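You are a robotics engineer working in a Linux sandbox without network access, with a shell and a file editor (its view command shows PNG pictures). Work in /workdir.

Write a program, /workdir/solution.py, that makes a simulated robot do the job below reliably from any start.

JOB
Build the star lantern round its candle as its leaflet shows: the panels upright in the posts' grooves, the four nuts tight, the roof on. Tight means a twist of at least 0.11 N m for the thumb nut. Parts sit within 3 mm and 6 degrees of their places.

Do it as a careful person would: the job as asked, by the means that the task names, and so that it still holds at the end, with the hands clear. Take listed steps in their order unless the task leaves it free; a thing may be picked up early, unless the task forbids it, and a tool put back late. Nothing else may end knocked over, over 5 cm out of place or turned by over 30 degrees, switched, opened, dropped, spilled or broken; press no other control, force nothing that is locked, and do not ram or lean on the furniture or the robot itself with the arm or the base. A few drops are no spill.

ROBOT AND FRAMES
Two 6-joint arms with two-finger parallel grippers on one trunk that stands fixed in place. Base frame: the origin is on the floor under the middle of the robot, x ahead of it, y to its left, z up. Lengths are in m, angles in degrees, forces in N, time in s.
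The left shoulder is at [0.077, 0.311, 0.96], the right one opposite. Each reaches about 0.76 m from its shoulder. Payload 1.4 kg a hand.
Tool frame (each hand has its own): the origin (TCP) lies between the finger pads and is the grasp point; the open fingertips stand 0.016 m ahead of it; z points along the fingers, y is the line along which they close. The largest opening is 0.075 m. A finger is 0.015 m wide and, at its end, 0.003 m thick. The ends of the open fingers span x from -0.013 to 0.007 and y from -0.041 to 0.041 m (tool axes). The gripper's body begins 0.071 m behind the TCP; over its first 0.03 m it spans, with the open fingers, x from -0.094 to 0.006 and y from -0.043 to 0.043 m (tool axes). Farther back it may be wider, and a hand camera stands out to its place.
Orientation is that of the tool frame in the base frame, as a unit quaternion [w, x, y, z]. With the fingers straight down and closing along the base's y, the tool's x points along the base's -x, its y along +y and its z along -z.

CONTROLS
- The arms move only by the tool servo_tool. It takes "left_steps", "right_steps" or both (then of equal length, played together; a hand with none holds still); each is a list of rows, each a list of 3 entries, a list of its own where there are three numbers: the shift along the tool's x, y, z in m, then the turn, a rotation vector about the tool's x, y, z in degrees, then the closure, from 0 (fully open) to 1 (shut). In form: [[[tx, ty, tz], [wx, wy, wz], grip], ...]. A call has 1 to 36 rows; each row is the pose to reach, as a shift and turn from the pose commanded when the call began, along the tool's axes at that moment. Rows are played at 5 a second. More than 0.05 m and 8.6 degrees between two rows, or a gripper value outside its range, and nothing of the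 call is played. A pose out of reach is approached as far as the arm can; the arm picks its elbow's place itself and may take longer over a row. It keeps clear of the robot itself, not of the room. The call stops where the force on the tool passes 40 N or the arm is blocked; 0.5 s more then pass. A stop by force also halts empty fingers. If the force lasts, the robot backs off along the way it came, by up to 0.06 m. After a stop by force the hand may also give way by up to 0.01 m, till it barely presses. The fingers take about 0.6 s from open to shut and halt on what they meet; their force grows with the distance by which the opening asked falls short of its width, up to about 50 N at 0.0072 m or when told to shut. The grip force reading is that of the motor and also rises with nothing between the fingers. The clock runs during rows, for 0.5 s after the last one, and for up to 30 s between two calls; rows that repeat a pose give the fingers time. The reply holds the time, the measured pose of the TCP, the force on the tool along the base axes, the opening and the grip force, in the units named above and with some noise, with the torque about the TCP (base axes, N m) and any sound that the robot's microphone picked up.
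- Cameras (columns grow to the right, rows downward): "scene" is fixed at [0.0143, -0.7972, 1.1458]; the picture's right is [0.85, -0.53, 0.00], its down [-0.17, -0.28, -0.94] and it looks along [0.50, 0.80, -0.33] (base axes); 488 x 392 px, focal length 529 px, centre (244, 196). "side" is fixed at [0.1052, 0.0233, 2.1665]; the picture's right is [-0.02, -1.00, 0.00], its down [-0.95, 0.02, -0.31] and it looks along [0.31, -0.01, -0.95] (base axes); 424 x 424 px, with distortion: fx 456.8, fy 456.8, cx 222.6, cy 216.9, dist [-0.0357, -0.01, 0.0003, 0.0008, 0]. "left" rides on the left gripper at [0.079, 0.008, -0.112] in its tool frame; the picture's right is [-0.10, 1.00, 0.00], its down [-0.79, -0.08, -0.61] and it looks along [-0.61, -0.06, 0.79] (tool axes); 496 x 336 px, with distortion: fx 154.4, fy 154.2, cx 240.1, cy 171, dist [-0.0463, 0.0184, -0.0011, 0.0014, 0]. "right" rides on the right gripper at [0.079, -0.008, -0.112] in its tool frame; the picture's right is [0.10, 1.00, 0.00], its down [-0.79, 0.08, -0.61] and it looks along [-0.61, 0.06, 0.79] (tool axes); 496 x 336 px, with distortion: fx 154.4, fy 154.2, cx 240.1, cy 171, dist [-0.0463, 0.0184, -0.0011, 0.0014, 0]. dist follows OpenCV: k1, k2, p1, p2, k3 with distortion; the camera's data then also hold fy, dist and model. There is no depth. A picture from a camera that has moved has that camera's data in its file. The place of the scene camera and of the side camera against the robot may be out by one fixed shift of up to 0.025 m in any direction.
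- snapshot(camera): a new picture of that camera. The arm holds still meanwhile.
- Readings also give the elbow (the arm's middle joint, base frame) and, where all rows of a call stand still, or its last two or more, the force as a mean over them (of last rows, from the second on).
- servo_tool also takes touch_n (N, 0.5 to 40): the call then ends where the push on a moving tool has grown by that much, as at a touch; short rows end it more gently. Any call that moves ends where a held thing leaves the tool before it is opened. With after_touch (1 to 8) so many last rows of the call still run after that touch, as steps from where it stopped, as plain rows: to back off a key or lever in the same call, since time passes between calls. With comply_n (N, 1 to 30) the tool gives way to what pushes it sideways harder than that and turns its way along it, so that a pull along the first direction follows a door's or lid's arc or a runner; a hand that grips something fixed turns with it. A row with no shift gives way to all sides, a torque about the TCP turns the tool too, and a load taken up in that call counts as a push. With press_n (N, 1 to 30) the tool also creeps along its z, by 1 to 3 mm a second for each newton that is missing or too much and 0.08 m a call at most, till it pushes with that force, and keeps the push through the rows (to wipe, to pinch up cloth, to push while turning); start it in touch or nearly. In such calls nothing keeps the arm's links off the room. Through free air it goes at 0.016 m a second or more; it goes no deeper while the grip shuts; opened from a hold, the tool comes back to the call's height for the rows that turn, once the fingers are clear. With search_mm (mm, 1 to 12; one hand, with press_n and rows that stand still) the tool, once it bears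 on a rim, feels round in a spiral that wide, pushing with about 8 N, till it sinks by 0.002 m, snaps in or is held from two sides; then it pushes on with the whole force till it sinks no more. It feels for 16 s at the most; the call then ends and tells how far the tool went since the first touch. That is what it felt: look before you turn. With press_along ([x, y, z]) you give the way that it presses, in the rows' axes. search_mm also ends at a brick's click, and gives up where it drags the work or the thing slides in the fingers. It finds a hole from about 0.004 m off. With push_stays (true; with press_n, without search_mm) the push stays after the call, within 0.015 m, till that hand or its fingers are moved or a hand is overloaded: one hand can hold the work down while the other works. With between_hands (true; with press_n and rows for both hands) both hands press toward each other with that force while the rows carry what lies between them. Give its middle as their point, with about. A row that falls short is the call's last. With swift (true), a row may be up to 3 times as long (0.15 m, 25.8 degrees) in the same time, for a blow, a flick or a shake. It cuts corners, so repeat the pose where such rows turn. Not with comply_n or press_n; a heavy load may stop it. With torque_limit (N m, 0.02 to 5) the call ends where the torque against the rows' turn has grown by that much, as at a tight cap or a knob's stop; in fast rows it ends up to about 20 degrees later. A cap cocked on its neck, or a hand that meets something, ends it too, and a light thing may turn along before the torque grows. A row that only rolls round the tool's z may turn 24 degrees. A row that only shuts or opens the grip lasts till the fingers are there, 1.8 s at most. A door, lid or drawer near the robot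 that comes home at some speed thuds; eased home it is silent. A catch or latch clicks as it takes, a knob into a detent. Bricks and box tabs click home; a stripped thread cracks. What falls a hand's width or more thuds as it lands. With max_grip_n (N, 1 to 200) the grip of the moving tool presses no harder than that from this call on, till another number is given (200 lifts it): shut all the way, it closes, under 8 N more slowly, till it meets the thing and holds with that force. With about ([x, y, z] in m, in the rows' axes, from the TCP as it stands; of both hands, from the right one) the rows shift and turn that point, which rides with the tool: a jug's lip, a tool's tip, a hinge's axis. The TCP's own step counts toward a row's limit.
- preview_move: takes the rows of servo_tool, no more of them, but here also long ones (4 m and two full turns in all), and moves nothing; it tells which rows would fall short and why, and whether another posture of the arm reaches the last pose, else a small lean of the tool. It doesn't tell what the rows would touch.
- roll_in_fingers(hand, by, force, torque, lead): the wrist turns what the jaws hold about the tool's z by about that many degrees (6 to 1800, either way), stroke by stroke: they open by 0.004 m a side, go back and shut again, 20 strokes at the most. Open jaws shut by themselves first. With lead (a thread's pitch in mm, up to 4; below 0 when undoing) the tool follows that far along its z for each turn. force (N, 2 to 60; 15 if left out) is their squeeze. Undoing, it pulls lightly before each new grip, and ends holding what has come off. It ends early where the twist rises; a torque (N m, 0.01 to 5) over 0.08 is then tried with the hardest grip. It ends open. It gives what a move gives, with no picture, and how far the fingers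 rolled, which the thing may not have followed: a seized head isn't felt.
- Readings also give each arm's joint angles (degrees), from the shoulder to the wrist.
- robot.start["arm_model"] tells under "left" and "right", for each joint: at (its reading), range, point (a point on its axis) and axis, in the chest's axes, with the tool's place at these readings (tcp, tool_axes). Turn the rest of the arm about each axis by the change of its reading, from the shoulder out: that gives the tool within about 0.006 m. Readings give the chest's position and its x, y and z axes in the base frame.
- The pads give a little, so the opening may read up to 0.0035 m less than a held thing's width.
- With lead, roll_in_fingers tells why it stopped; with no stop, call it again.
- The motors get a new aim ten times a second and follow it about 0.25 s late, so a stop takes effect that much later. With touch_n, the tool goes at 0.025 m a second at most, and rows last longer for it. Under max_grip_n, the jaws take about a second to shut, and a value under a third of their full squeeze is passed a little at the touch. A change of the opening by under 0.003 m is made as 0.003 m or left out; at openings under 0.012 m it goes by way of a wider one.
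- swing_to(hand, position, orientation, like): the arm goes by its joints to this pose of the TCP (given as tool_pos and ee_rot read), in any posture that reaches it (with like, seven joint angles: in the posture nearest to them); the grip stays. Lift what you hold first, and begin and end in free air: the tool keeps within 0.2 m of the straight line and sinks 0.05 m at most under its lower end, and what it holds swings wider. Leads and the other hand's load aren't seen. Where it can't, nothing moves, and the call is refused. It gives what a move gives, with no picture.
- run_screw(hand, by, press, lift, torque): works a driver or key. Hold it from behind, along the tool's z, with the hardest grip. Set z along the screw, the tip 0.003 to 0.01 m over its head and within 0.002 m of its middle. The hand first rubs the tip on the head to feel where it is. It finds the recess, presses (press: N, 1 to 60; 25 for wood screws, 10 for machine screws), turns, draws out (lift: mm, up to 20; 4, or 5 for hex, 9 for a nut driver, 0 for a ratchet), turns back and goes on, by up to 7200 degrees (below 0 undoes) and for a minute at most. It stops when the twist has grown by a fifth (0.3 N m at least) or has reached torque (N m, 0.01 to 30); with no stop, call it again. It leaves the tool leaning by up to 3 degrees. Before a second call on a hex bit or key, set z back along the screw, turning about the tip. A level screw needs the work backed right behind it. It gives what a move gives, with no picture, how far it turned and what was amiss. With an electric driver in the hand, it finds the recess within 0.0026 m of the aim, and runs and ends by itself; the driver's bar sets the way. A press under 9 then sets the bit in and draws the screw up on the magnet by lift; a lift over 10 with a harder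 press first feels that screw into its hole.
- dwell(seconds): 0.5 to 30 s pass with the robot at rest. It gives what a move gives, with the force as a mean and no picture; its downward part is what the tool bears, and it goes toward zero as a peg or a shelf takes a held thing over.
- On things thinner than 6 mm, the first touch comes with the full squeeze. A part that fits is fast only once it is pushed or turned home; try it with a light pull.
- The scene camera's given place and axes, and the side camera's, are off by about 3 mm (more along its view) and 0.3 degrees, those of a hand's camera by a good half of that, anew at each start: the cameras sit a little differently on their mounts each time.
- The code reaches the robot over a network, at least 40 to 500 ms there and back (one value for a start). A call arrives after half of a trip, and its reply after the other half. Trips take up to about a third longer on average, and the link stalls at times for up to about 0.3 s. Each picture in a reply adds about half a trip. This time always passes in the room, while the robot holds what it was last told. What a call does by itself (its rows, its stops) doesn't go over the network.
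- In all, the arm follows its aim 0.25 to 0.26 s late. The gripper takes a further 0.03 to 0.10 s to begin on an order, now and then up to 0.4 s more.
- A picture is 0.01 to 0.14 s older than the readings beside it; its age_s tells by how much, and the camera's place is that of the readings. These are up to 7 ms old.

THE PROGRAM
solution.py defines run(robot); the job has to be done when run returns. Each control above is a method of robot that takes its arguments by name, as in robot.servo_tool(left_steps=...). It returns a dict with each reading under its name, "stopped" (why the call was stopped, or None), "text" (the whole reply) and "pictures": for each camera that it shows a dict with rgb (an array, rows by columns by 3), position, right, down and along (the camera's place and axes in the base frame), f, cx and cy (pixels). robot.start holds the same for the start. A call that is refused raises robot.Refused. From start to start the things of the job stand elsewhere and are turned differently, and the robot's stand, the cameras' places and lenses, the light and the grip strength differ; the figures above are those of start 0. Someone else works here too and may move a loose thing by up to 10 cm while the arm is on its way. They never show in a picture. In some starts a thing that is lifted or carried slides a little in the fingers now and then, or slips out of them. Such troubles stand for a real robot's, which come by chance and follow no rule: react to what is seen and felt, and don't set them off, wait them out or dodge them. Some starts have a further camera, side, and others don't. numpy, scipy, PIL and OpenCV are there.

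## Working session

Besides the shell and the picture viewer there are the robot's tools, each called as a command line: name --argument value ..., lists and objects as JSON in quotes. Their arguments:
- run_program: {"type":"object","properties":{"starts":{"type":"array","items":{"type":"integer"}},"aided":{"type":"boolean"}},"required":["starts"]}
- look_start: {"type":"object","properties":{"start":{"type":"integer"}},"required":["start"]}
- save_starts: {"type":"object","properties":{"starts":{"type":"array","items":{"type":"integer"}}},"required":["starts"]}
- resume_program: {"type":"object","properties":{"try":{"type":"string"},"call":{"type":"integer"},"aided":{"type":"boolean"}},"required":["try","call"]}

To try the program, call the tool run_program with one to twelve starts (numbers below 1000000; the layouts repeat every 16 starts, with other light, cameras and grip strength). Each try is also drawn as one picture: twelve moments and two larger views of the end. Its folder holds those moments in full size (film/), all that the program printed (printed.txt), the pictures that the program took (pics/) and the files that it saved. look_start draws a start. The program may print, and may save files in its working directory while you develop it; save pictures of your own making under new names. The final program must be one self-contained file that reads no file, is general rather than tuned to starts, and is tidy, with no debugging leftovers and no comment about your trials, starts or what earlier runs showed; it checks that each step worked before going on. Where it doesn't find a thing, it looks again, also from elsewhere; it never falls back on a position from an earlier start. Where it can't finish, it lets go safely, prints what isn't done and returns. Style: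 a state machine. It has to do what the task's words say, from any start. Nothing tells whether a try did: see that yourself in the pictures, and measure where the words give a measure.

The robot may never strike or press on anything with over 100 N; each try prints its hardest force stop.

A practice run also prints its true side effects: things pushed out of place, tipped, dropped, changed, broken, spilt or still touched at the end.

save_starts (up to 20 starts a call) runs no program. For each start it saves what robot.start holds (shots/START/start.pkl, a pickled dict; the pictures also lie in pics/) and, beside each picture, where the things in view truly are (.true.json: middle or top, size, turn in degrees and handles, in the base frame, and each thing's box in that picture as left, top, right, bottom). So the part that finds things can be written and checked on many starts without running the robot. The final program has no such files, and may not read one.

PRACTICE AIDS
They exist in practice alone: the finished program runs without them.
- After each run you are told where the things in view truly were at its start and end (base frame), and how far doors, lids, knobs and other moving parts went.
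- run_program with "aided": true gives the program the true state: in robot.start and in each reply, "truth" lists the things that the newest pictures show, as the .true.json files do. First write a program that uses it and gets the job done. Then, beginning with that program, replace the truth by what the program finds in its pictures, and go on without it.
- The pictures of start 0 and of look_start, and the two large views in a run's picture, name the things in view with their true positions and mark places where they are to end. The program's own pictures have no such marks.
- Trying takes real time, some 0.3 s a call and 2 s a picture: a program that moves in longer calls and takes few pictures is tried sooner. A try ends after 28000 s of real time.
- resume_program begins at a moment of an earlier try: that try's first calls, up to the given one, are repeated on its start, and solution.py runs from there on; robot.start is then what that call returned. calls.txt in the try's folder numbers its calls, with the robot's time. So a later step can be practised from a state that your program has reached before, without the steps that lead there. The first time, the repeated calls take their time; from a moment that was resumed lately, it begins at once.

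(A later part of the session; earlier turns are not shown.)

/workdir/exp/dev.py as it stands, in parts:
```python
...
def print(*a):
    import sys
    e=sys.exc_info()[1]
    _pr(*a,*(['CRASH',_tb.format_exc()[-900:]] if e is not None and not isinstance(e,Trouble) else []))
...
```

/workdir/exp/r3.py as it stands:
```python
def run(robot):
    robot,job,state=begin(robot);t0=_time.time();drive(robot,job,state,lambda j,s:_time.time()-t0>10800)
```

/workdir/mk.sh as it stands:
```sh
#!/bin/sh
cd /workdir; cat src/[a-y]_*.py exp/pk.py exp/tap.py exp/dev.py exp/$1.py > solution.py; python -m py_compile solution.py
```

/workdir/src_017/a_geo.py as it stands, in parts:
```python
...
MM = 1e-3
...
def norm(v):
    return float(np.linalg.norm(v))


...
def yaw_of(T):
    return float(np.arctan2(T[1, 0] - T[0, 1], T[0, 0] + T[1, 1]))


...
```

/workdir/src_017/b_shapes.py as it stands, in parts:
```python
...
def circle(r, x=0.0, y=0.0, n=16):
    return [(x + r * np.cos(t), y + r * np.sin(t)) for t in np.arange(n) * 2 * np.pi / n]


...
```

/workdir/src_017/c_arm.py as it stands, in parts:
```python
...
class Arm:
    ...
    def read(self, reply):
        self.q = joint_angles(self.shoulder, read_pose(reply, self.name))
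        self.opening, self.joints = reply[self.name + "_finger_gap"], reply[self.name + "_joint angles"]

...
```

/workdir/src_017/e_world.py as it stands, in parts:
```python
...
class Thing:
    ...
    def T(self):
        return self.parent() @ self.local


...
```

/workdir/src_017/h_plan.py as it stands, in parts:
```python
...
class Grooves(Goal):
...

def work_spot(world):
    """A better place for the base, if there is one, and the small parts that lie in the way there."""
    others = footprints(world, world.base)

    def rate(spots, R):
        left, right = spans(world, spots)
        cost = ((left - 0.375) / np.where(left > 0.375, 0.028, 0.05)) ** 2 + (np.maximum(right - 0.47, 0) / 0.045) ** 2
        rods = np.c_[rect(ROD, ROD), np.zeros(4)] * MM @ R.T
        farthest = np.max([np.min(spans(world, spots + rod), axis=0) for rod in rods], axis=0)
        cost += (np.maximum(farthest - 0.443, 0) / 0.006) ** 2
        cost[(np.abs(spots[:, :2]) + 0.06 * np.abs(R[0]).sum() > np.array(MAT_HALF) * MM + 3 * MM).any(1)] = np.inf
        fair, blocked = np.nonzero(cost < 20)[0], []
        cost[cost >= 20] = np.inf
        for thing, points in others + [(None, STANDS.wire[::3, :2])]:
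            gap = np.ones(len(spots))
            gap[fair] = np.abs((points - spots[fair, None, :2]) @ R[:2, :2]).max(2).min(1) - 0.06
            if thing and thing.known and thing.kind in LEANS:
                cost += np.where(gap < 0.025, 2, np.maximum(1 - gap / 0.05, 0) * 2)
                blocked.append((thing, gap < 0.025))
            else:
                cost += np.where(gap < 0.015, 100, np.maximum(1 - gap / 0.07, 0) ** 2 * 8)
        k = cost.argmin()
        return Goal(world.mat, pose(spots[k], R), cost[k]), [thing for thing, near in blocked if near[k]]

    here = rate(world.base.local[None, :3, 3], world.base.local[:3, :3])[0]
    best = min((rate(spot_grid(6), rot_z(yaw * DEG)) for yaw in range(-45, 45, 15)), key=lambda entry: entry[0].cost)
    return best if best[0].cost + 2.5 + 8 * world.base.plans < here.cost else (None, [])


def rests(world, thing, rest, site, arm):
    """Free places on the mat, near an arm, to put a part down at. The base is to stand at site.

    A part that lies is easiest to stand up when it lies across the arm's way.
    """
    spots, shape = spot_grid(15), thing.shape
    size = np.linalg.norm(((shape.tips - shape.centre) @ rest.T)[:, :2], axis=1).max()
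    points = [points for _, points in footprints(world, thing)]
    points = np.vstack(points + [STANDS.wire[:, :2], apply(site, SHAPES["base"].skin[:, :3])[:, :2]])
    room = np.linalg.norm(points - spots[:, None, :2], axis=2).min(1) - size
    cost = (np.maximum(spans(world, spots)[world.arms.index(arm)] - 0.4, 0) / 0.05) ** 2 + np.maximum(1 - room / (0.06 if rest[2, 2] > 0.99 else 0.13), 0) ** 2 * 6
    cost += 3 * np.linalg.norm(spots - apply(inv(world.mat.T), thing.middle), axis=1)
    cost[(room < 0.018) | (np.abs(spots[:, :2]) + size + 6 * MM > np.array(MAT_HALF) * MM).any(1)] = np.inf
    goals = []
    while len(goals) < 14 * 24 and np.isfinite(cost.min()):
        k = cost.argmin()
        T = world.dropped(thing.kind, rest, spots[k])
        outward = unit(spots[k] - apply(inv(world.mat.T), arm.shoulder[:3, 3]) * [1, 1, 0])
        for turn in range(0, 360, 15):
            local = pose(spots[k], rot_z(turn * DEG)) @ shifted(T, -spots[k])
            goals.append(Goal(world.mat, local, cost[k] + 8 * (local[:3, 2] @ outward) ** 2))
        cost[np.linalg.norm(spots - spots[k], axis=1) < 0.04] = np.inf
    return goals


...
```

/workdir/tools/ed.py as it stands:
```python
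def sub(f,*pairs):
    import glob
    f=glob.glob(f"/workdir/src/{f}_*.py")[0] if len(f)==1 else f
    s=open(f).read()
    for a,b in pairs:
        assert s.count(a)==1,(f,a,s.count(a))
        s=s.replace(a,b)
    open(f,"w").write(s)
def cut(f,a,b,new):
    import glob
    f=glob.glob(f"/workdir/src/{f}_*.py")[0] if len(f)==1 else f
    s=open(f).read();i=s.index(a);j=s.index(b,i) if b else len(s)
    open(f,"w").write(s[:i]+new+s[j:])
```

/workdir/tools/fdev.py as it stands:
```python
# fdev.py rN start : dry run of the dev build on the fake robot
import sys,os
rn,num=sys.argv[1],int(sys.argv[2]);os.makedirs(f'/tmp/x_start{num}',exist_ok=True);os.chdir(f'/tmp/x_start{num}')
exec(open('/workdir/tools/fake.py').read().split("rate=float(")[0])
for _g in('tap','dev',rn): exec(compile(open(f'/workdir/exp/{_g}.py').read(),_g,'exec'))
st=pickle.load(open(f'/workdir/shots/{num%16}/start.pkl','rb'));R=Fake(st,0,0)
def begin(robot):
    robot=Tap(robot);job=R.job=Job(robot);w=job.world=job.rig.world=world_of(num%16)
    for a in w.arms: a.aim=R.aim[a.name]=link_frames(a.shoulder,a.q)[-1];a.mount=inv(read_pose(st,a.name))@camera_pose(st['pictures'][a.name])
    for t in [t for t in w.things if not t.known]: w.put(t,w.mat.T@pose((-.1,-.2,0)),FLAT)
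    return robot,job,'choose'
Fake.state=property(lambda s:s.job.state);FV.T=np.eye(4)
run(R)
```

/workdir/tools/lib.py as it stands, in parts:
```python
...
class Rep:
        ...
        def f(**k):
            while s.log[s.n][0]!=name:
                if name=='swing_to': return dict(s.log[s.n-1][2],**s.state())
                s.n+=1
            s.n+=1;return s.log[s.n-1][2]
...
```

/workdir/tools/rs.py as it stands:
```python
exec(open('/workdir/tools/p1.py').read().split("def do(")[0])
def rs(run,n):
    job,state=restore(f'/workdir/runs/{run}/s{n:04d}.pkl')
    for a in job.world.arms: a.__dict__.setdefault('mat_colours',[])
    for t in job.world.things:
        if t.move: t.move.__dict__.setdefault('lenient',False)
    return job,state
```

```bash
cd /workdir; cat src/f_find.py; sed -n 1,200p src/d_view.py
```

```text
# ---------------------------------------------------------------- finding things

CELL = 4 * MM


def grid(low, high):
    return np.stack(np.meshgrid(*(np.arange(a, b, CELL) for a, b in zip(low, high)), [0.0], indexing="ij"), -1)[:, :, 0]


def tone_map(views, masks, points, tone):
    """The chance of a tone at a grid of points, as a mean over the views that see each; and their weight."""
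    total, weights = 0, 1e-3
    for view, mask in zip(views, masks):
        uv, good = view.project(points)
        weight = good * pixels(mask, uv) * np.minimum(0.25 / np.linalg.norm(points - view.eye, axis=2), 1) ** 2
        total, weights = total + weight * view.chance(tone, uv), weights + weight
    return (total / weights).astype(np.float32), weights


def find_mat(views):
    """A first, rough pose of the mat: the place where a rectangle of its size covers the most teal."""
    low, high, best = (-0.1, -0.9), (1.1, 0.9), (0, None)
    masks = [view.open_part(view.screens, MAT_Z) * (1 - view.chances[GREY] / np.float32(255)) for view in views]
    for yaw in np.arange(-20, 21, 2.5) * DEG:
        T = pose((0, 0, MAT_Z), rot_z(yaw))
        teal, weights = tone_map(views, masks, apply(T, grid(low, high)), TEAL)
        vote = ((teal - 0.3) * (weights > 0.01)).astype(np.float32)
        score = cv2.boxFilter(vote, -1, tuple(int(2 * half * MM / CELL) | 1 for half in MAT_HALF[::-1]))
        cell = np.unravel_index(score.argmax(), score.shape)
        if score.max() > max(best[0], 0.1):
            best = score.max(), T @ pose([*(low + CELL * np.array(cell)), 0])
    return best[1]


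def rest_table():
    """Per kind the ways it can rest: its turn, the period of its yaw, and the yaw steps worth trying."""
    up, side, over = np.eye(3), rot_x(np.pi / 2), rot_x(np.pi)
    table = {"base": [(up, 90, 9)], "frame": [(up, 90, 9)],
             "panel": [(up, 180, 18), (side, 360, 24)],
             "roof": [(up, 90, 6), (rot_x(124.7 * DEG), 360, 18)],
             "post": [(up, 360, 24), (side, 360, 24), (side @ rot_z(np.pi / 2), 360, 24),
                      (side @ rot_z(np.pi), 360, 24)],
             "candle": [(up, 0, 1), (side, 360, 18)],
             "cup": [(up, 0, 1), (over, 0, 1), (side, 360, 12)],
             "nut": [(up, 0, 1), (side, 360, 12), (over, 0, 1)]}
    return {kind: [(R, [rot_z(period * DEG * k / steps) @ R for k in range(steps)]) for R, period, steps in rests]
            for kind, rests in table.items()}


RESTS = rest_table()
MAIN_TONE = {"base": BROWN, "frame": BROWN, "panel": BLUE, "roof": RED, "post": WOOD, "candle": WAX,
             "cup": BRASS, "nut": BRASS}
STANDING = {"panel": [(np.array(slot) * MM, rot_z(np.pi / 2)) for slot in RACK_SLOTS],
            "frame": [(np.array(FRAME_STAND) * MM, np.eye(3))]}
FLAT, LOOSE, ANYHOW = spread(3, 8, 0.05, 0.05), spread(3, 8, 0.3, 4), spread(3, 8, 3, 8)


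def probes(shape, tone, R):
    """Points within and just beside a shape that is turned by R, from the ground under its middle."""
    skin = shape.skin[shape.skin[:, 6] == tone, :3]
    inside = (skin[::len(skin) // 40] - shape.centre) @ R.T * 0.85
    ring = inside + 9 * MM * np.c_[np.resize(circle(1, n=7), (len(inside), 2)), np.zeros(len(inside))]
    ring = np.vstack([ring, inside + (unit(inside * [1, 1, 0]) * 0.15 * shape.radius + 0.8 * (ring - inside))])
    ring = ring[~shape.blocks(shape.centre + 10 * R[2], ring @ R + shape.centre - 0.1 * R[2], 3 * MM)]
    foot = UP * ((shape.tips - shape.centre) @ R[2]).min()
    return inside - foot, ring - foot


class Finder:
    """Looks for parts in a set of views. All its poses are in the mat's frame."""

    def __init__(self, world, views):
        self.world, self.views, self.mat = world, views, world.mat.T

    def nearest(self, point, count):
        point = apply(self.mat, point)
        seeing = [view for view in self.views if view.project(point)[1]
                  and in_sight(view.eye, point[None], view.screens)[0]]
        return sorted(seeing, key=lambda view: norm(view.eye - point))[:count]

    def guesses(self, kind, low, high):
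        """Places where a part's tone fills its shape and no more, best first, with the turns that may fit."""
        for place, R in STANDING.get(kind, ()):
            if (low < place).all() and (place < high).all():
                yield place, [R]
        shape, tone = SHAPES[kind], MAIN_TONE[kind]
        levels = np.arange(-4, 2 * shape.radius / MM, 7) * MM
        masks = [self.mask(view, tone) for view in self.views]
        floor = grid(low, high)
        if kind not in ("base", "frame"):
            floor[..., 2] = self.world.ground(floor)
        pad, (nx, ny) = int(shape.radius / CELL) + 5, floor.shape[:2]
        volume = np.array([np.pad(tone_map(self.views, masks, apply(self.mat, floor + UP * level), tone)[0], pad)
                           for level in levels])
        turns, scores = [], []
        for rest, yaws in RESTS[kind]:
            inside, beside = probes(shape, tone, rest)
            for R in yaws:
                means = []
                for points in (inside, beside):
                    cells = np.round((points @ (R @ rest.T).T)[:, :2] / CELL).astype(int) + pad
                    layers = np.abs(points[:, 2:] - levels).argmin(1)
                    means.append(sum(volume[k, i:i + nx, j:j + ny] for (i, j), k in zip(cells, layers)) / len(points))
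                turns.append(R)
                scores.append(cv2.dilate(means[0] - 0.7 * means[1], None))
        best = cv2.GaussianBlur(np.max(scores, axis=0), (0, 0), 1)
        for _ in range(6):
            i, j = np.unravel_index(best.argmax(), best.shape)
            if best[i, j] < 0.2:
                return
            here = np.array([score[i, j] for score in scores])
            yield low + CELL * np.array([i, j]), [R for R, score in zip(turns, here) if score > 0.85 * here.max() - 0.04]
            cv2.circle(best, (int(j), int(i)), max(int(0.4 * shape.radius / CELL), 4), 0, -1)

    def mask(self, view, tone):
        """Where a view may show something new. Wood can be told only against the mat."""
        known = [(thing.shape, thing.T, 1.5 * MM) for thing in self.world.parts()
                 if tone == BROWN or MAIN_TONE[thing.kind] != BROWN]
        mask = view.open_part(view.screens + known, self.mat[2, 3])
        if tone == WOOD:
            mask *= 1 - view.open_part([(SHAPES["mat"], self.mat, -2 * MM)], self.mat[2, 3] - 0.01)
        return mask

    def refine(self, shape, T, deviations, views, reaches):
        return inv(self.mat) @ refine(views, shape, self.mat @ T, self.world.screens(), deviations, reaches)

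    def merit(self, shape, T, views):
        """The merits of a pose; one that is not upright has to show more."""
        found = merit(views, shape, self.mat @ T, self.world.screens())
        toppled = int(T[2, 2] < 0.99) + int(T[2, 2] < -0.5)
        return found._replace(total=found.total - (0.08 * abs(found.total) + 2) * toppled)

    def settle(self, kind, middle, turns):
        """The best pose of a part near a point: its merits, the pose, and how free it is to shift and lean."""
        shape, dropped = SHAPES[kind], self.world.dropped
        views = self.nearest(np.r_[middle, 0.01 + self.world.ground(np.r_[middle, 0][None])], 6)
        flat, tried, found = LOOSE if kind == "panel" else FLAT, [], []
        for R in turns:
            T = self.refine(shape, dropped(kind, R, middle), FLAT, views[:3], (8, 3.5))
            T = dropped(kind, T[:3, :3], apply(T, shape.centre))
            tried.append((self.merit(shape, T, views[:3]).total, T))
        for _, T in sorted(tried, key=lambda entry: -entry[0])[:4]:
            T = self.refine(shape, T, flat, views, (3, 2, 1.5))
            found.append((self.merit(shape, T, views), T, flat))
        best, T, _ = max(found, key=lambda entry: entry[0].total)
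        middle, ring = apply(T, shape.centre), np.c_[circle(1), np.zeros(16)]
        under = self.world.ground(middle + 1.2 * shape.radius * ring)
        starts = [T] if best.edges < 0.45 else []
        if np.ptp(under) > 0 and kind != "base" and (best.edges < 0.45 or kind not in ("panel", "frame")):
            slope = unit(np.cross(UP, (under.mean() - under) @ ring))
            starts = [T] + [dropped(kind, rot_exp(slope * lean * DEG) @ R, middle)
                            for lean in (14, 30) for R in (T[:3, :3], rot_z(yaw_of(T)))]
        for start in starts:
            T = self.refine(shape, start, ANYHOW, views, (5, 3, 2, 1.5, 1.5))
            leaning = self.merit(shape, T, views)
            found.append((leaning._replace(total=leaning.total - 0.06 * abs(best.total) - 2), T, ANYHOW))
        return max(found, key=lambda entry: entry[0].total)

    def find(self, things, low, high, needed):
        """Puts missing things of one kind where the views show them, within a window on the table."""
        world, kind, shape, things = self.world, things[0].kind, things[0].shape, list(things)
        for middle, turns in self.guesses(kind, np.array(low), np.array(high)) if self.views else ():
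            if any(norm(apply(inv(self.mat), other.middle)[:2] - middle) < 0.013 for other in world.parts()):
                continue
            found, T, doubt = self.settle(kind, middle, turns)
            free = all(gap_between(shape, self.mat @ T, other.shape, other.T, 0) > -3 * MM
                       and norm(apply(self.mat @ T, shape.centre) - other.middle) > 0.012 for other in world.parts())
            if found.edges > 0.15 and found.edges + found.tones > needed and free:
                world.put(things.pop(0), self.mat @ T, doubt / 2)
            if not things:
                return


# ---------------------------------------------------------------- pictures

# Colours are log(red / green), log(blue / green) and log(green), less those of the mat.
# Per tone one row or more: the first two, their change with the third, their spreads
# and correlation, then the third and its spread.
TONES = (
    (TEAL, 0.000, 0.000, -0.025, 0.017, 0.035, 0.030, -0.3, -0.05, 0.30),
    (BROWN, 0.550, -0.326, 0.039, -0.065, 0.060, 0.075, -0.7, -0.68, 0.30),
    (BRASS, 0.358, -0.650, -0.091, 0.450, 0.110, 0.210, -0.7, -0.35, 0.42),
    (BRASS, 0.539, -2.413, -0.202, -0.777, 0.060, 0.186, 0.0, -1.36, 0.34),
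    (BRASS, 0.266, -1.063, -0.349, 0.062, 0.148, 0.265, -0.4, -1.02, 0.35),
    (WOOD, 0.336, -0.264, -0.045, 0.073, 0.035, 0.040, -0.6, 0.00, 0.32),
    (BLUE, -0.181, 0.600, -0.059, 0.037, 0.080, 0.130, -0.5, -0.93, 0.32),
    (WAX, 0.250, -0.165, 0.001, 0.070, 0.028, 0.030, -0.6, 0.31, 0.30),
    (RED, 0.880, 0.020, -0.177, 0.049, 0.150, 0.050, -0.2, -0.75, 0.35),
    (TABLE, 0.338, -0.226, -0.048, 0.060, 0.022, 0.028, -0.4, 0.29, 0.26),
    (GREY, 0.186, 0.059, -0.044, 0.033, 0.045, 0.045, -0.2, -0.90, 0.55))


def log_colours(rgb):
    logs = np.log(cv2.GaussianBlur(rgb.astype(np.float32), (0, 0), 0.6) + 6)
    return np.dstack([logs[..., 0] - logs[..., 1], logs[..., 2] - logs[..., 1], logs[..., 1]])


def mat_colour(colours):
    """The mat is the least red of the bright things that are not blue."""
    some, mat = colours[::3, ::3].reshape(-1, 3), np.array([-0.175, -0.08, 4.75], np.float32)
    some = some[(some[:, 2] > 3.7) & (np.abs(some[:, 1] - mat[1]) < 0.25)]
    if len(some) > 400:
        mat = np.median(some[np.argsort(some[:, 0])[:400]], axis=0)
    for window in ((0.06, 0.06, 0.9), (0.04, 0.04, 0.6), (0.03, 0.03, 0.45)):
        near = some[(np.abs(some - mat) < window).all(1)]
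        if len(near) > 30:
            mat = np.median(near, axis=0)
    return mat


def tone_chances(colours):
    """For each tone a map of the chance that a pixel shows it, from 0 to 255."""
    red, blue, light = np.moveaxis(colours, 2, 0).copy()
    odds = np.zeros((GREY + 1, *red.shape), np.float32)
    for tone, u, v, du, dv, su, sv, r, level, sl in TONES:
        a, b = (red - u - du * light) / su, (blue - v - dv * light) / sv
        off = (a * a - 2 * r * a * b + b * b) / (1 - r * r) + ((light - level) / sl) ** 2
        odds[tone] += (1 + off / 12) ** -7.5 / (su * sv * sl * (1 - r * r) ** 0.5)
    chances = odds / (odds.sum(0) + 1)
    chances[WOOD] += 0.6 * chances[TABLE] + 0.4 * chances[WAX]
    return np.round(np.minimum(chances, 1) * 255).astype(np.uint8)


class View:
    """One picture, with its camera's pose T and the posed shapes of the robot that may hide things."""

    def __init__(self, picture, arm=None, stance=()):
        self.arm, self.stance = arm, stance
        self.rgb = np.ascontiguousarray(picture["rgb"])
        self.size = np.array(self.rgb.shape[1::-1])
        self.focal = np.array([picture["f"], picture.get("fy", picture["f"])])
        self.centre = np.array([picture["cx"], picture["cy"]]) - 0.5
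        self.dist = np.array(picture.get("dist", np.zeros(5)), float)
        colours, mat_colours = log_colours(self.rgb), arm.mat_colours if arm else []
        mat_colours.append(mat_colour(colours))
        self.image, self.chances = self.rgb.astype(np.float32), tone_chances(colours - np.median(mat_colours, axis=0))
        self.T = self.reading = camera_pose(picture)
        self.screens = []

    @property
    def eye(self):
        return self.T[:3, 3]

    def chance(self, tone, uv):
        return pixels(self.chances[tone], uv) / np.float32(255)

    def project(self, points):
        """The points' pixels, and which of them lie within the picture."""
        P = (points - self.eye) @ self.T[:3, :3]
        z = np.maximum(P[..., 2], 1e-3)
        x, y = np.clip(P[..., 0] / z, -3, 3), np.clip(P[..., 1] / z, -3, 3)
        k1, k2, p1, p2, k3 = self.dist
        r2 = x * x + y * y
        near = np.minimum(r2, 4)
        radial = 1 + near * (k1 + near * (k2 + near * k3))
        uv = np.stack([x * radial + 2 * p1 * x * y + p2 * (r2 + 2 * x * x),
                       y * radial + p1 * (r2 + 2 * y * y) + 2 * p2 * x * y], -1) * self.focal + self.centre
        return uv, (P[..., 2] > 0.02) & (r2 < 3.5) & ((uv > 2) & (uv < self.size - 3)).all(-1)

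    def open_part(self, screens, level, step=2):
        """A map of where the camera sees down to the given level past all screens."""
        u, v = np.meshgrid(*(np.arange(0, n, step) + (step - 1) / 2 for n in self.size))
        K = np.array([[self.focal[0], 0, self.centre[0]], [0, self.focal[1], self.centre[1]], [0, 0, 1]])
        rays = cv2.undistortPoints(np.c_[u.ravel(), v.ravel()][:, None], K, self.dist)[:, 0]
        rays = np.c_[rays, np.ones(len(rays))] @ self.T[:3, :3].T
        points = self.eye + rays * ((self.eye[2] - level) / np.maximum(-rays[:, 2:], 0.2))
        free = in_sight(self.eye, points, screens).reshape(u.shape).astype(np.float32)
        return cv2.resize(free, None, fx=step, fy=step)[:self.size[1], :self.size[0]]


def pixels(image, uv):
    uv = uv.astype(np.float32)
    flat = uv.reshape(len(uv), -1, 2)
    values = cv2.remap(image, flat[..., 0], flat[..., 1], cv2.INTER_LINEAR, borderMode=cv2.BORDER_REPLICATE)
    return values.reshape(uv.shape[:-1] + image.shape[2:])


def in_sight(eye, points, screens):
    """Which points are not hidden from eye. A screen is a shape, its pose and a margin."""
    free = np.ones(len(points), bool)
    rays = points - eye
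    lengths = np.linalg.norm(rays, axis=1)
    for shape, T, grow in screens:
        centre, radius = apply(T, shape.centre) - eye, shape.radius + 2 * abs(grow)
        along = rays @ centre / lengths
        near = free & (centre @ centre - along ** 2 < radius ** 2) & (along > -radius) & (along - radius < lengths)
        if near.any():
            back = inv(T)
            free[near] = ~shape.blocks(apply(back, eye), apply(back, points[near]), grow)
    return free


class Outline:
    """Points on the visible edges of a posed shape, and where the picture shows these edges."""

    def __init__(self, view, shape, T, screens, reach):
        eye = apply(inv(T), view.eye)
        rays = eye - (shape.a + shape.b) / 2
        one, other = (rays * shape.one_face).sum(1) > 0, (rays * shape.other_face).sum(1) > 0
        rim = one != other
        shown = np.nonzero(np.where(shape.smooth | (reach > 4), rim, one | other))[0]
        run, rays = shape.b[shown] - shape.a[shown], rays[shown]
        length = np.linalg.norm(np.cross(run, rays), axis=1) / (rays * rays).sum(1) * view.focal[0]
        count = np.clip(np.round(length / 2.5 + 0.3), 0, 60).astype(int)
        edge = np.repeat(shown, count)
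        part = (np.arange(len(edge)) - np.repeat(np.cumsum(count) - count, count) + 0.5) / np.repeat(count, count)
        points = apply(T, shape.a[edge] + part[:, None] * (shape.b[edge] - shape.a[edge]))
        uv, good = view.project(points)
        good[good] = in_sight(view.eye, points[good], screens + [(shape, T, -0.4 * MM)])
        edge, self.points, self.uv = edge[good], points[good], uv[good]
        self.rim, self.tone = rim[edge], shape.tone[edge]
        if len(edge) < 4:
            self.points, self.rim, self.shift, self.strength = self.points[:0], self.rim[:0], np.zeros(0), np.zeros(0)
            return
        moves = (view.project(self.points[:, None] + 1e-5 * np.eye(3))[0] - self.uv[:, None]) / 1e-5
        self.along = unit(np.einsum("nk,nkd->nd", (shape.b[edge] - shape.a[edge]) @ T[:3, :3].T, moves))
        self.across = self.along[:, ::-1] * [-1, 1]
        slope = np.einsum("nkd,nd->nk", moves, self.across)
        outward = (shape.one_face[edge] + shape.other_face[edge]) @ T[:3, :3].T
        flip = np.where((slope * outward).sum(1) < 0, -1, 1)[:, None]
        self.across, slope = self.across * flip, slope * flip
        self.slopes = np.c_[slope, np.cross(self.points, slope)]
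        self.shift, self.strength = (self.by_tone if reach > 4 else self.by_contrast)(view, reach)

    def __len__(self):
        return len(self.points)

    def profiles(self, view, steps):
        uv = self.uv[:, None] + steps[:, None] * self.across[:, None]
        chance = np.zeros(uv.shape[:2])
        for tone in np.unique(self.tone):
            chance[self.tone == tone] = view.chance(tone, uv[self.tone == tone])
        return uv, chance

    def by_tone(self, view, reach):
        """Where the shape's tone ends, seen from inside."""
        width = int(np.clip(reach / 2, 3, 8))
        steps = np.arange(-int(reach) - width, int(reach) + width) + 0.5
        total = np.pad(np.cumsum(self.profiles(view, steps)[1], axis=1), ((0, 0), (1, 0)))
        drop = (2 * total[:, width:-width] - total[:, :-2 * width] - total[:, 2 * width:]) / width
        places = np.arange(-int(reach), int(reach) + 1)
        best = (drop * np.exp(-0.5 * (places / reach) ** 2)).argmax(1)
        return places[best].astype(float), np.clip(drop[np.arange(len(best)), best] * 1.5, 0, 1) ** 2

    def by_contrast(self, view, reach):
        """The likeliest step of colour across each edge, to a fraction of a pixel."""
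        steps = np.arange(-np.ceil(reach) - 2, np.ceil(reach) + 2.1, 0.5)
        uv, chance = self.profiles(view, steps)
        colour = sum(pixels(view.image, uv + k * self.along[:, None]) for k in (-1, 0, 1)) / 3
        step = colour[:, 5:-1] - colour[:, 1:-5]
        step -= 0.6 * self.rim[:, None, None] * step.mean(2, keepdims=True)
        step = np.linalg.norm(step, axis=2)
        gate = np.where(self.rim[:, None], 0.15 + 0.85 * chance[:, :-8] * (1 - 0.6 * chance[:, 8:]), 0.5)
        before, here, after, places = step[:, :-2], step[:, 1:-1], step[:, 2:], steps[4:-4]
        strength = ((here >= after) & (here > before)) * gate * here ** 2 / (here ** 2 + 12 ** 2)
        best = (strength * np.sqrt(here) * np.exp(-0.5 * (places / reach) ** 2)).argmax(1)
        at = np.arange(len(best)), best
        bend = np.minimum(before[at] - 2 * here[at] + after[at], -1e-6)
        return places[best] + np.clip(0.25 * (before[at] - after[at]) / bend, -0.5, 0.5), strength[at]

    def evidence(self, twist, tolerance):
        """Information matrix and vector about the shape's twist against the camera.

        Points that miss by more than tolerance pixels after the given twist count little,
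        and the points of one outline are not independent: more of them add less and less,
        and the light may widen or shift it as a whole.
        """
        miss = self.shift - self.slopes @ twist
        weight = self.strength / (1 + (miss / tolerance) ** 2) ** 2
        weight = weight / (1 + weight.sum() / 50) / (0.6 * tolerance) ** 2
        columns = np.c_[self.slopes, self.shift, 0.35 * self.rim, 0.1 * self.across]
```

```bash
cd /workdir; export OMP_NUM_THREADS=1 OPENBLAS_NUM_THREADS=1; cat > /tmp/e.py <<'E'
exec(open('/workdir/tools/ed.py').read())
sub('h',('''    here = rate(world.base.local[None, :3, 3], world.base.local[:3, :3])[0]
''','''    leeway = np.array([(0, 0, 0)] + [(x, y, 0) for x, y in circle(6 * MM, n=8)]) * bool(world.base.plans)
    here = rate(world.base.local[:3, 3] + leeway, world.base.local[:3, :3])[0]
'''))
E
python /tmp/e.py; sed -i 's/10800/17000/' exp/r3.py; cat > /tmp/a.py <<'E'
exec(open('/workdir/tools/rs.py').read())
import glob
for run,ns in(('017_start72',(39,95,)),('017_start64',(39,157,159))):
  for n in ns:
    fs=sorted(glob.glob(f'/workdir/runs/{run}/s*.pkl'));m=min((int(f[-8:-4]) for f in fs),key=lambda k:abs(k-n))
    job,state=rs(run,m);w=job.world
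    if n>90: w.base.plans=1
    site,bl=work_spot(w)
    print(run,m,state,w.base.plans,w.base.T[:3,3].round(3),np.degrees(yaw_of(w.base.T)).round(0),site and (site.T[:3,3].round(3),round(site.cost,1)),[t.kind for t in bl])
E
python /tmp/a.py; head -5 tools/lib.py
```

```text
017_start72 39 choose 0 [ 0.532 -0.111  0.747] 57.0 (array([0.369, 0.124, 0.747]), np.float64(11.0)) []
017_start72 95 choose 1 [0.371 0.123 0.748] 90.0 (array([0.369, 0.124, 0.748]), np.float64(10.9)) []
017_start64 39 choose 0 [ 0.573 -0.143  0.75 ] 59.0 (array([0.415, 0.128, 0.75 ]), np.float64(15.5)) ['nut']
017_start64 159 choose 1 [0.413 0.128 0.751] 91.0 None []
017_start64 159 choose 1 [0.413 0.128 0.751] 91.0 None []
import glob,pickle,sys,time,json,os
for _f in sorted(glob.glob('/workdir/src/[a-y]_*.py')): exec(compile(open(_f).read(),_f,'exec'))
exec(open('/workdir/exp/pk.py').read())
sys.path.insert(0,'/workdir/tools')
from ld import sheet
```

```bash
cd /workdir; export OMP_NUM_THREADS=1 OPENBLAS_NUM_THREADS=1; cat > /tmp/a.py <<'E'
exec(open('/workdir/tools/rs.py').read())
src=open('/workdir/src/h_plan.py').read();i=src.index('def work_spot');j=src.index('def rests')
exec(src[i:j].replace('    return best if','    print(here.cost,here.T[:3,3],np.degrees(yaw_of(here.local)),best[0].cost,np.degrees(yaw_of(best[0].local)));return best if').replace('        k = cost.argmin()','        k = cost.argmin()\n        if len(spots)<10: print(cost,farthest,left,right)'))
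for n in(66,95):
    job,state=rs('017_start72',n);w=job.world;work_spot(w)
    for t in w.things: print(t.kind,t.known,t.known and t.T[:3,3].round(3),t.carrier and getattr(t.carrier,'kind','arm'),end='; ')
E
python /tmp/a.py
```

```text
[ 11.612 108.504 108.161  11.911     inf     inf     inf  11.695 108.004] [0.416 0.421 0.417 0.413 0.41  0.411 0.414 0.419 0.422] [0.358 0.363 0.36  0.355 0.352 0.353 0.357 0.361 0.364] [0.525 0.528 0.531 0.529 0.525 0.521 0.519 0.52  0.524]
11.612372554101334 [0.371 0.122 0.748] 89.97738687329269 10.955420438967728 0.0
mat True [ 0.491 -0.131  0.748] None; base True [0.371 0.122 0.748] mat; cup True [0.425 0.25  0.747] mat; candle True [ 0.313 -0.203  0.748] mat; frame True [ 0.563 -0.421  0.757] mat; roof True [ 0.326 -0.468  0.748] mat; post True [ 0.47  -0.001  0.748] mat; panel True [0.468 0.17  0.753] mat; nut True [ 0.401 -0.347  0.748] mat; post True [0.545 0.059 0.748] mat; panel True [0.511 0.17  0.752] mat; nut True [ 0.329 -0.311  0.748] mat; post True [0.47  0.059 0.748] mat; panel True [0.554 0.17  0.752] mat; nut True [ 0.364 -0.205  0.748] mat; post True [ 0.546 -0.001  0.748] mat; panel True [0.596 0.17  0.753] mat; nut True [ 0.344 -0.076  0.748] mat; [106.802 108.554 108.032 106.85      inf     inf     inf 106.902 108.067] [0.416 0.421 0.417 0.412 0.41  0.411 0.414 0.419 0.422] [0.358 0.363 0.36  0.355 0.352 0.353 0.357 0.361 0.364] [0.525 0.528 0.531 0.529 0.526 0.521 0.519 0.52  0.524]
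106.80167531416335 [0.371 0.123 0.748] 89.72403951939214 10.917612672874103 0.0
mat True [ 0.491 -0.131  0.748] None; base True [0.371 0.123 0.748] mat; cup True [0.37  0.122 0.76 ] base; candle True [ 0.313 -0.203  0.748] mat; frame True [ 0.563 -0.421  0.757] mat; roof True [ 0.326 -0.468  0.748] mat; post True [ 0.47  -0.001  0.748] mat; panel True [0.468 0.17  0.752] mat; nut True [ 0.401 -0.347  0.748] mat; post True [0.545 0.059 0.748] mat; panel True [0.511 0.17  0.752] mat; nut True [ 0.329 -0.311  0.748] mat; post True [0.47  0.059 0.748] mat; panel True [0.554 0.17  0.752] mat; nut True [ 0.364 -0.205  0.748] mat; post True [ 0.545 -0.001  0.748] mat; panel True [0.595 0.17  0.752] mat; nut True [ 0.344 -0.076  0.748] mat; 
```

```bash
cd /workdir; export OMP_NUM_THREADS=1 OPENBLAS_NUM_THREADS=1; cat > /tmp/e.py <<'E'
exec(open('/workdir/tools/ed.py').read())
sub('h',('''    leeway = np.array([(0, 0, 0)] + [(x, y, 0) for x, y in circle(6 * MM, n=8)]) * bool(world.base.plans)
    here = rate(world.base.local[:3, 3] + leeway, world.base.local[:3, :3])[0]
''','''    here = rate(world.base.local[None, :3, 3], world.base.local[:3, :3])[0]
'''),('''    return best if best[0].cost + 2.5 + 8 * world.base.plans < here.cost else (None, [])
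''','''    arrived = world.base.plans and norm((best[0].T - here.T)[:2, 3]) < 0.015
    return best if best[0].cost + 2.5 + 8 * world.base.plans < here.cost and not arrived else (None, [])
'''))
E
python /tmp/e.py; cat > /tmp/a.py <<'E'
exec(open('/workdir/tools/rs.py').read())
import glob
for run,ns in(('017_start72',(39,95,)),('017_start64',(39,157,159))):
  for n in ns:
    fs=sorted(glob.glob(f'/workdir/runs/{run}/s*.pkl'));m=min((int(f[-8:-4]) for f in fs),key=lambda k:abs(k-n))
    job,state=rs(run,m);w=job.world
    if n>90: w.base.plans=1
    site,bl=work_spot(w)
    print(run,m,state,w.base.plans,w.base.T[:3,3].round(3),np.degrees(yaw_of(w.base.T)).round(0),site and (site.T[:3,3].round(3),round(site.cost,1)),[t.kind for t in bl])
E
python /tmp/a.py; cat src/c_arm.py | sed -n 60,154p; cat src/g_space.py
```

```text
017_start72 39 choose 0 [ 0.532 -0.111  0.747] 57.0 (array([0.369, 0.124, 0.747]), np.float64(11.0)) []
017_start72 95 choose 1 [0.371 0.123 0.748] 90.0 None []
017_start64 39 choose 0 [ 0.573 -0.143  0.75 ] 59.0 (array([0.415, 0.128, 0.75 ]), np.float64(15.5)) ['nut']
017_start64 159 choose 1 [0.413 0.128 0.751] 91.0 None []
017_start64 159 choose 1 [0.413 0.128 0.751] 91.0 None []
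    """The matrix that turns a nudge of pose T into a twist about the world's origin."""
    J = np.eye(6)
    J[:3, 3:] = skew(T[:3, 3])
    return J


def spun(R):
    return np.kron(np.eye(2), R)


def read_pose(reply, hand):
    w, x, y, z = reply[hand + "_ee_rot"]
    return pose(reply[hand + "_tool_pos"], Rotation.from_quat([x, y, z, w]).as_matrix())


def camera_pose(picture):
    U, _, V = np.linalg.svd(np.c_[picture["right"], picture["down"], picture["along"]])
    return pose(picture["position"], U @ V)


class Arm:
    """What is known of one arm: its readings, and the errors between them and its true pose."""

    def __init__(self, name, start, first):
        self.name, self.side = name, 1 if name == "left" else -1
        self.shoulder = pose((0.06, 0.3 * self.side, 0.96))
        self.states = slice(first, first + len(ERROR_SPREAD))
        self.errors = USUAL_ERRORS.copy()
        self.aim = read_pose(start, name)
        self.mount = inv(self.aim) @ camera_pose(start["pictures"][name])
        self.closure, self.width, self.droop, self.adrift = 0.0, 0.0, np.zeros(6), True
        self.mat_colours = []
        self.read(start)

    def read(self, reply):
        self.q = joint_angles(self.shoulder, read_pose(reply, self.name))
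        self.opening, self.joints = reply[self.name + "_finger_gap"], reply[self.name + "_joint angles"]

    @property
    def holds(self):
        """Whether the fingers still stand on what they took."""
        return self.width > 0 and self.opening > max(0.4 * self.width, self.width - 5 * MM)

    def bends(self, q):
        more = np.zeros(np.shape(q))
        more[..., 1:5] = gravity_torques(q) * self.errors[SAG]
        return self.errors[OFFSETS] + more

    def frames(self, q=None):
        """The true frames at the readings q, or as the arm stands."""
        q, play = (self.q, self.errors[PLAY]) if q is None else (q, 0)
        return link_frames(nudged(self.shoulder, self.errors[SHOULDER]), q + self.bends(q) + play,
                           self.errors[LINKS])

    def tool(self, q=None):
        return self.frames(q)[-1]

    def eye(self):
        """The camera's true pose in the tool's frame."""
        return nudged(self.mount, self.errors[MOUNT])

    def downward(self):
        """The way to command the tool beyond what it rests on, so that the soft joints press straight down."""
        return -UP - 0.28 * rot_z(self.q[0])[:, 0]

    def solve(self, T):
        """The readings at which the tool truly stands at T; NaN where it cannot."""
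        q = joint_angles(nudged(self.shoulder, self.errors[SHOULDER]), T, self.errors[LINKS])
        q = q - self.bends(q)
        return np.where(((q > LIMITS[:, 0]) & (q < LIMITS[:, 1])).all(-1, keepdims=True), q, np.nan)

    def slopes(self, camera=False):
        """The twist of the tool, or of its camera, for a change of each error."""
        frames = self.frames()
        J = np.zeros((6, len(ERROR_SPREAD)))
        for i, (T, axis) in enumerate(zip(frames, JOINT_AXES)):
            J[:, i] = np.r_[np.cross(T[:3, 3], T[:3, axis]), T[:3, axis]]
        J[:, SAG] = J[:, 1:5] * gravity_torques(self.q)
        J[:, SHOULDER] = twists(frames[0])
        J[:3, LINKS] = np.c_[frames[1][:3, 2], frames[2][:3, 2]]
        J[:, PLAY] = J[:, OFFSETS]
        if camera:
            J[:, MOUNT] = twists(frames[-1] @ self.eye()) @ spun(frames[-1][:3, :3])
        return J

    def bodies(self, q=None, opening=None):
        """The posed shapes of the hand, its camera, the wrist and the forearm."""
        frames = self.frames(q)
        hand = gripper_shape(round((self.opening if opening is None else opening) / MM))
        return [(hand, frames[6]), (CAMERA, frames[6]), (WRIST, frames[3]), (FOREARM, frames[2])]


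def tool_pose(place, heading, tilt, roll=0.0):
    """Fingers down, leaning by tilt towards heading, then rolled about their own axis."""
    return pose(place, rot_z(heading) @ rot_y(np.pi - tilt) @ rot_z(roll))


# ---------------------------------------------------------------- free space

class Trouble(Exception):
    """A step that did not go as planned."""


class Space:
    """What one arm has to keep clear of, as the world stands."""

    def __init__(self, world, arm, skip=(), alone=False, more=()):
        self.arm, mat = arm, world.mat.T
        self.load = [(thing.shape, inv(arm.tool()) @ thing.T) for thing in world.riders(arm)]
        self.solids = [(thing.shape, thing.T, 0) for thing in world.parts()
                       if not thing.rides(arm) and thing not in skip]
        self.solids += [(shape, mat, 0) for shape in (world.mat.shape, STANDS, TABLE_TOP, *world.veils)]
        self.solids += [(*body, 0) for body in more]
        self.solids += [(ROOM, mat, 0.012), (PLATFORM, np.eye(4), 0.012)]
        if not alone:
            self.solids += [(shape, T, 0.02) for shape, T in world.other(arm).bodies()]
        self.backs = np.array([inv(T) for _, T, _ in self.solids])
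        self.boxes = np.array([[shape.low - grow, shape.high + grow] for shape, _, grow in self.solids])

    def gaps(self, bodies, enough):
        """The clearances, where less than enough, between posed shapes and the solids."""
        found = []
        for body, B in bodies:
            centres = self.backs[:, :3] @ B @ np.r_[body.centre, 1]
            apart = np.linalg.norm(centres - np.clip(centres, self.boxes[:, 0], self.boxes[:, 1]), axis=1)
            for k in np.nonzero(apart < body.radius + enough)[0]:
                shape, T, grow = self.solids[k]
                found.append(gap_between(shape, T, body, B, enough + grow) - grow)
        return np.array(found + [enough])

    def gap(self, q, enough):
        """The clearance of the arm, with what it holds, at the readings q."""
        bodies = self.arm.bodies(q)
        return self.gaps(bodies + [(shape, bodies[0][1] @ T) for shape, T in self.load], enough).min()

    def branches(self, root, tree):
        """Ways on from a posture: straight up or back, by the shoulder, up to parking height, then by chance."""
        T, rng = self.arm.tool(root[0][0]), np.random.default_rng(0)
        moves = self.arm.solve(np.array([shifted(T, d) for d in (0.04 * UP, -0.05 * T[:3, 2], 0.09 * UP)]))
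        lifts = [np.clip(root[0][0] + high * np.array([0, -1, 0, 0.4, 0, 0]) * DEG, *LIMITS.T) for high in (7, 14, 24)]
        for q in sorted((q for q in [*moves, *lifts] if not np.isnan(q[0])), key=lambda q: swept(q, root[0][0])):
            yield root, q
        for way, gap in tree[::-1]:
            yield (way, gap), np.r_[way[-1][0], PARKED[1:4], way[-1][4:]]
        for _ in range(60):
            way, gap = tree[rng.integers(len(tree))]
            yield (way, gap), self.arm.solve(shifted(self.arm.tool(way[-1]), rng.normal((-0.015, 0, 0.025), 0.035)))

    def free(self, a, b, first, last, margin):
        """Whether the way from a to b keeps a clearance that starts at first, grows to margin and ends at last."""
        length = swept(a, b)
        u = np.linspace(0, 1, int(length / 0.012) + 2)
        grown = margin / 0.12 * np.maximum(length * u - 0.02, 0)
        needs = np.minimum(np.minimum(first + grown, last + grown[::-1]), margin)
        return all(self.gap(a + u[k] * (b - a), margin) >= needs[k] for k in np.argsort(np.arange(len(u)) * 0.618 % 1))

    def route(self, start, end, margin):
        """The corners of a free way between two postures, or None. Ways grow from both ends till they meet."""
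        trees = [[([q], self.gap(q, margin) - 1.5 * MM)] for q in (start, end)]
        (_, first), (_, last) = trees[0][0], trees[1][0]
        if last < -4 * MM:
            return None
        if self.free(start, end, first, last, margin):
            return [end]
        for growths in zip(*(self.branches(tree[0], tree) for tree in trees)):
            for side, ((way, before), q) in enumerate(growths):
                gap = -1 if np.isnan(q[0]) else self.gap(q, margin) - 1.5 * MM
                if gap < min(before, 0.01) or not self.free(way[-1], q, before, gap, margin):
                    continue
                trees[side].append((way + [q], gap))
                for other, there in trees[1 - side][:7] + trees[1 - side][7:][-4:]:
                    if self.free(q, other[-1], gap, there, margin):
                        return (way + [q] + other[::-1])[::1 - 2 * side][1:]
        return None


MARGIN, NARROW_MARGIN = 0.018, 0.007
PARKED = np.array([0, -10, 95, 70, 0, 0]) * DEG


def swept(a, b):
    """About how far the hand's parts go between two postures."""
    return norm((b - a) * [0.45, 0.45, 0.4, 0.28, 0.2, 0.11])


def strain(q):
    """A cost for postures near a joint's limit, or far from plain."""
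    room = np.minimum(q - LIMITS[:, 0], LIMITS[:, 1] - q) / DEG
    stretched = np.maximum(8 - room[..., 2], 0)
    return (np.maximum(1 - room / [10, 10, 22, 10, 25, 12], 0) ** 2).sum(-1) * 3 + (q[..., 4] / 0.8) ** 2 + stretched


def viewpoints(world, arm, points, before=(), busy=(), distance=0.17):
    """Postures that show the points from near by, and from another side than before; best first.

    The posed shapes in busy are where the other arm is going to be.
    """
    middle, space = np.mean(points, axis=0), Space(world, arm)
    heading = np.arctan2(*(middle - arm.shoulder[:3, 3])[1::-1])
    turns = np.array([rot_z(heading) @ rot_y(np.pi - tilt * DEG) @ rot_x(side * DEG) @ rot_z(roll * DEG)
                      for tilt in (0, 18, 36, 54, 72) for side in (-25, 0, 25) for roll in (-90, -45, 0, 45, 90)])
    sights = unit([(-0.3, 0, 1), (-0.55, -0.6, 1), (-0.55, 0.6, 1), (-0.2, -0.35, 1), (-0.2, 0.35, 1),
                   (0.1, -0.7, 1), (0.1, 0.7, 1), (0.15, 0, 1)])
    ranges = distance * np.array([1, 1.15, 1.35, 1.6, 1.9, 2.3])
    R, sight, far = (np.array(column) for column in zip(*itertools.product(turns, sights, ranges)))
    rays, poses = np.einsum("nij,nj->ni", R, sight), np.tile(np.eye(4), (len(R), 1, 1))
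    poses[:, :3, :3], poses[:, :3, 3] = R, middle - rays * far[:, None] - R @ arm.eye()[:3, 3]
    qs, poses = np.vstack([arm.solve(poses), arm.q]), np.vstack([poses, [arm.tool()]])
    eyes = poses @ arm.eye()
    seen = np.einsum("npi,nij->npj", points - eyes[:, None, :3, 3], eyes[:, :3, :3])
    framed = (np.abs(seen[..., :2]) < seen[..., 2:] * [1.4, 0.98]).all((1, 2))
    rays = middle - eyes[:, :3, 3]
    costs = 3 * np.linalg.norm(rays, axis=1) / distance + 3 * (unit(rays)[:, 2] + 0.65) ** 2
    costs += strain(qs) + 0.35 * np.linalg.norm(qs - arm.q, axis=1) + np.where(framed, 0, np.nan)
    costs[-1] -= 0.7
    for eye in before:
        costs += 4 * (unit(rays) @ unit(middle - eye)) ** 4
    order = np.argsort(costs)[:np.isfinite(costs).sum()]
    hand = np.vstack([arm.bodies()[0][0].tips[::7], CAMERA.tips[::3]])
    hands = np.einsum("nij,pj->npi", poses[order, :3, :3], hand) + poses[order, None, :3, 3]
    free = np.ones(len(order), bool)
    for shape, T, grow in space.solids + [(*body, 0.013) for body in busy]:
        local = apply(inv(T), hands)
        near = free[:, None] & ((local > shape.low - grow - 0.022) & (local < shape.high + grow + 0.022)).all(2)
        near[near] = shape.distance(local[near]) < grow + 0.022
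        free &= ~near.any(1)
    screens = [(shape, T, grow) for shape, T, grow in world.screens()
               if shape.distance(apply(inv(T), points)).min() > 2 * MM + grow]
    screens += [(shape, T, 3 * MM) for shape, T in (busy[:4] or world.other(arm).bodies())]
    for k in order[free][:500]:
        bodies = arm.bodies(qs[k])
        if (in_sight(eyes[k, :3, 3], points, screens + [(*bodies[0], 2 * MM)]).mean() > 0.6
                and space.gap(qs[k], 0.025) > 0.02
                and all(gap_between(*body, *other, 0.035) >= 0.035 for body in bodies for other in busy)):
            yield qs[k]
```

```bash
cd /workdir; export OMP_NUM_THREADS=1 OPENBLAS_NUM_THREADS=1; rm -rf src_018; cp -r src src_018; ./mk.sh r3; timeout 500 python tools/fdev.py r3 2 2>&1 | tail -5; tail -3 solution.py
```

```text
World.follow=_follow
def run(robot):
    robot,job,state=begin(robot);t0=_time.time();drive(robot,job,state,lambda j,s:_time.time()-t0>17000)
```

```bash
cd /workdir; cat tools/fdev.py; ls -lt /tmp/*/out.txt out.txt 2>/dev/null | head -3
```

```text
# fdev.py rN start : dry run of the dev build on the fake robot
import sys,os
rn,num=sys.argv[1],int(sys.argv[2]);os.makedirs(f'/tmp/x_start{num}',exist_ok=True);os.chdir(f'/tmp/x_start{num}')
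exec(open('/workdir/tools/fake.py').read().split("rate=float(")[0])
for _g in('tap','dev',rn): exec(compile(open(f'/workdir/exp/{_g}.py').read(),_g,'exec'))
st=pickle.load(open(f'/workdir/shots/{num%16}/start.pkl','rb'));R=Fake(st,0,0)
def begin(robot):
    robot=Tap(robot);job=R.job=Job(robot);w=job.world=job.rig.world=world_of(num%16)
    for a in w.arms: a.aim=R.aim[a.name]=link_frames(a.shoulder,a.q)[-1];a.mount=inv(read_pose(st,a.name))@camera_pose(st['pictures'][a.name])
    for t in [t for t in w.things if not t.known]: w.put(t,w.mat.T@pose((-.1,-.2,0)),FLAT)
    return robot,job,'choose'
Fake.state=property(lambda s:s.job.state);FV.T=np.eye(4)
run(R)
-rw-r--r-- 1 agent agent 38557 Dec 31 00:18 /tmp/x_start2/out.txt
-rw-r--r-- 1 agent agent 41483 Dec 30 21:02 /tmp/x_start77/out.txt
-rw-r--r-- 1 agent agent 38420 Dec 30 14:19 /tmp/x_start1/out.txt
```

```bash
cd /workdir; tail -4 /tmp/x_start2/out.txt; grep -c setback /tmp/x_start2/out.txt
```

```text
#910 t=0 r=37 cpu=38 choose roof
#910 t=0 r=37 cpu=38 finish roof
the lantern is built
end 912 None
0
```

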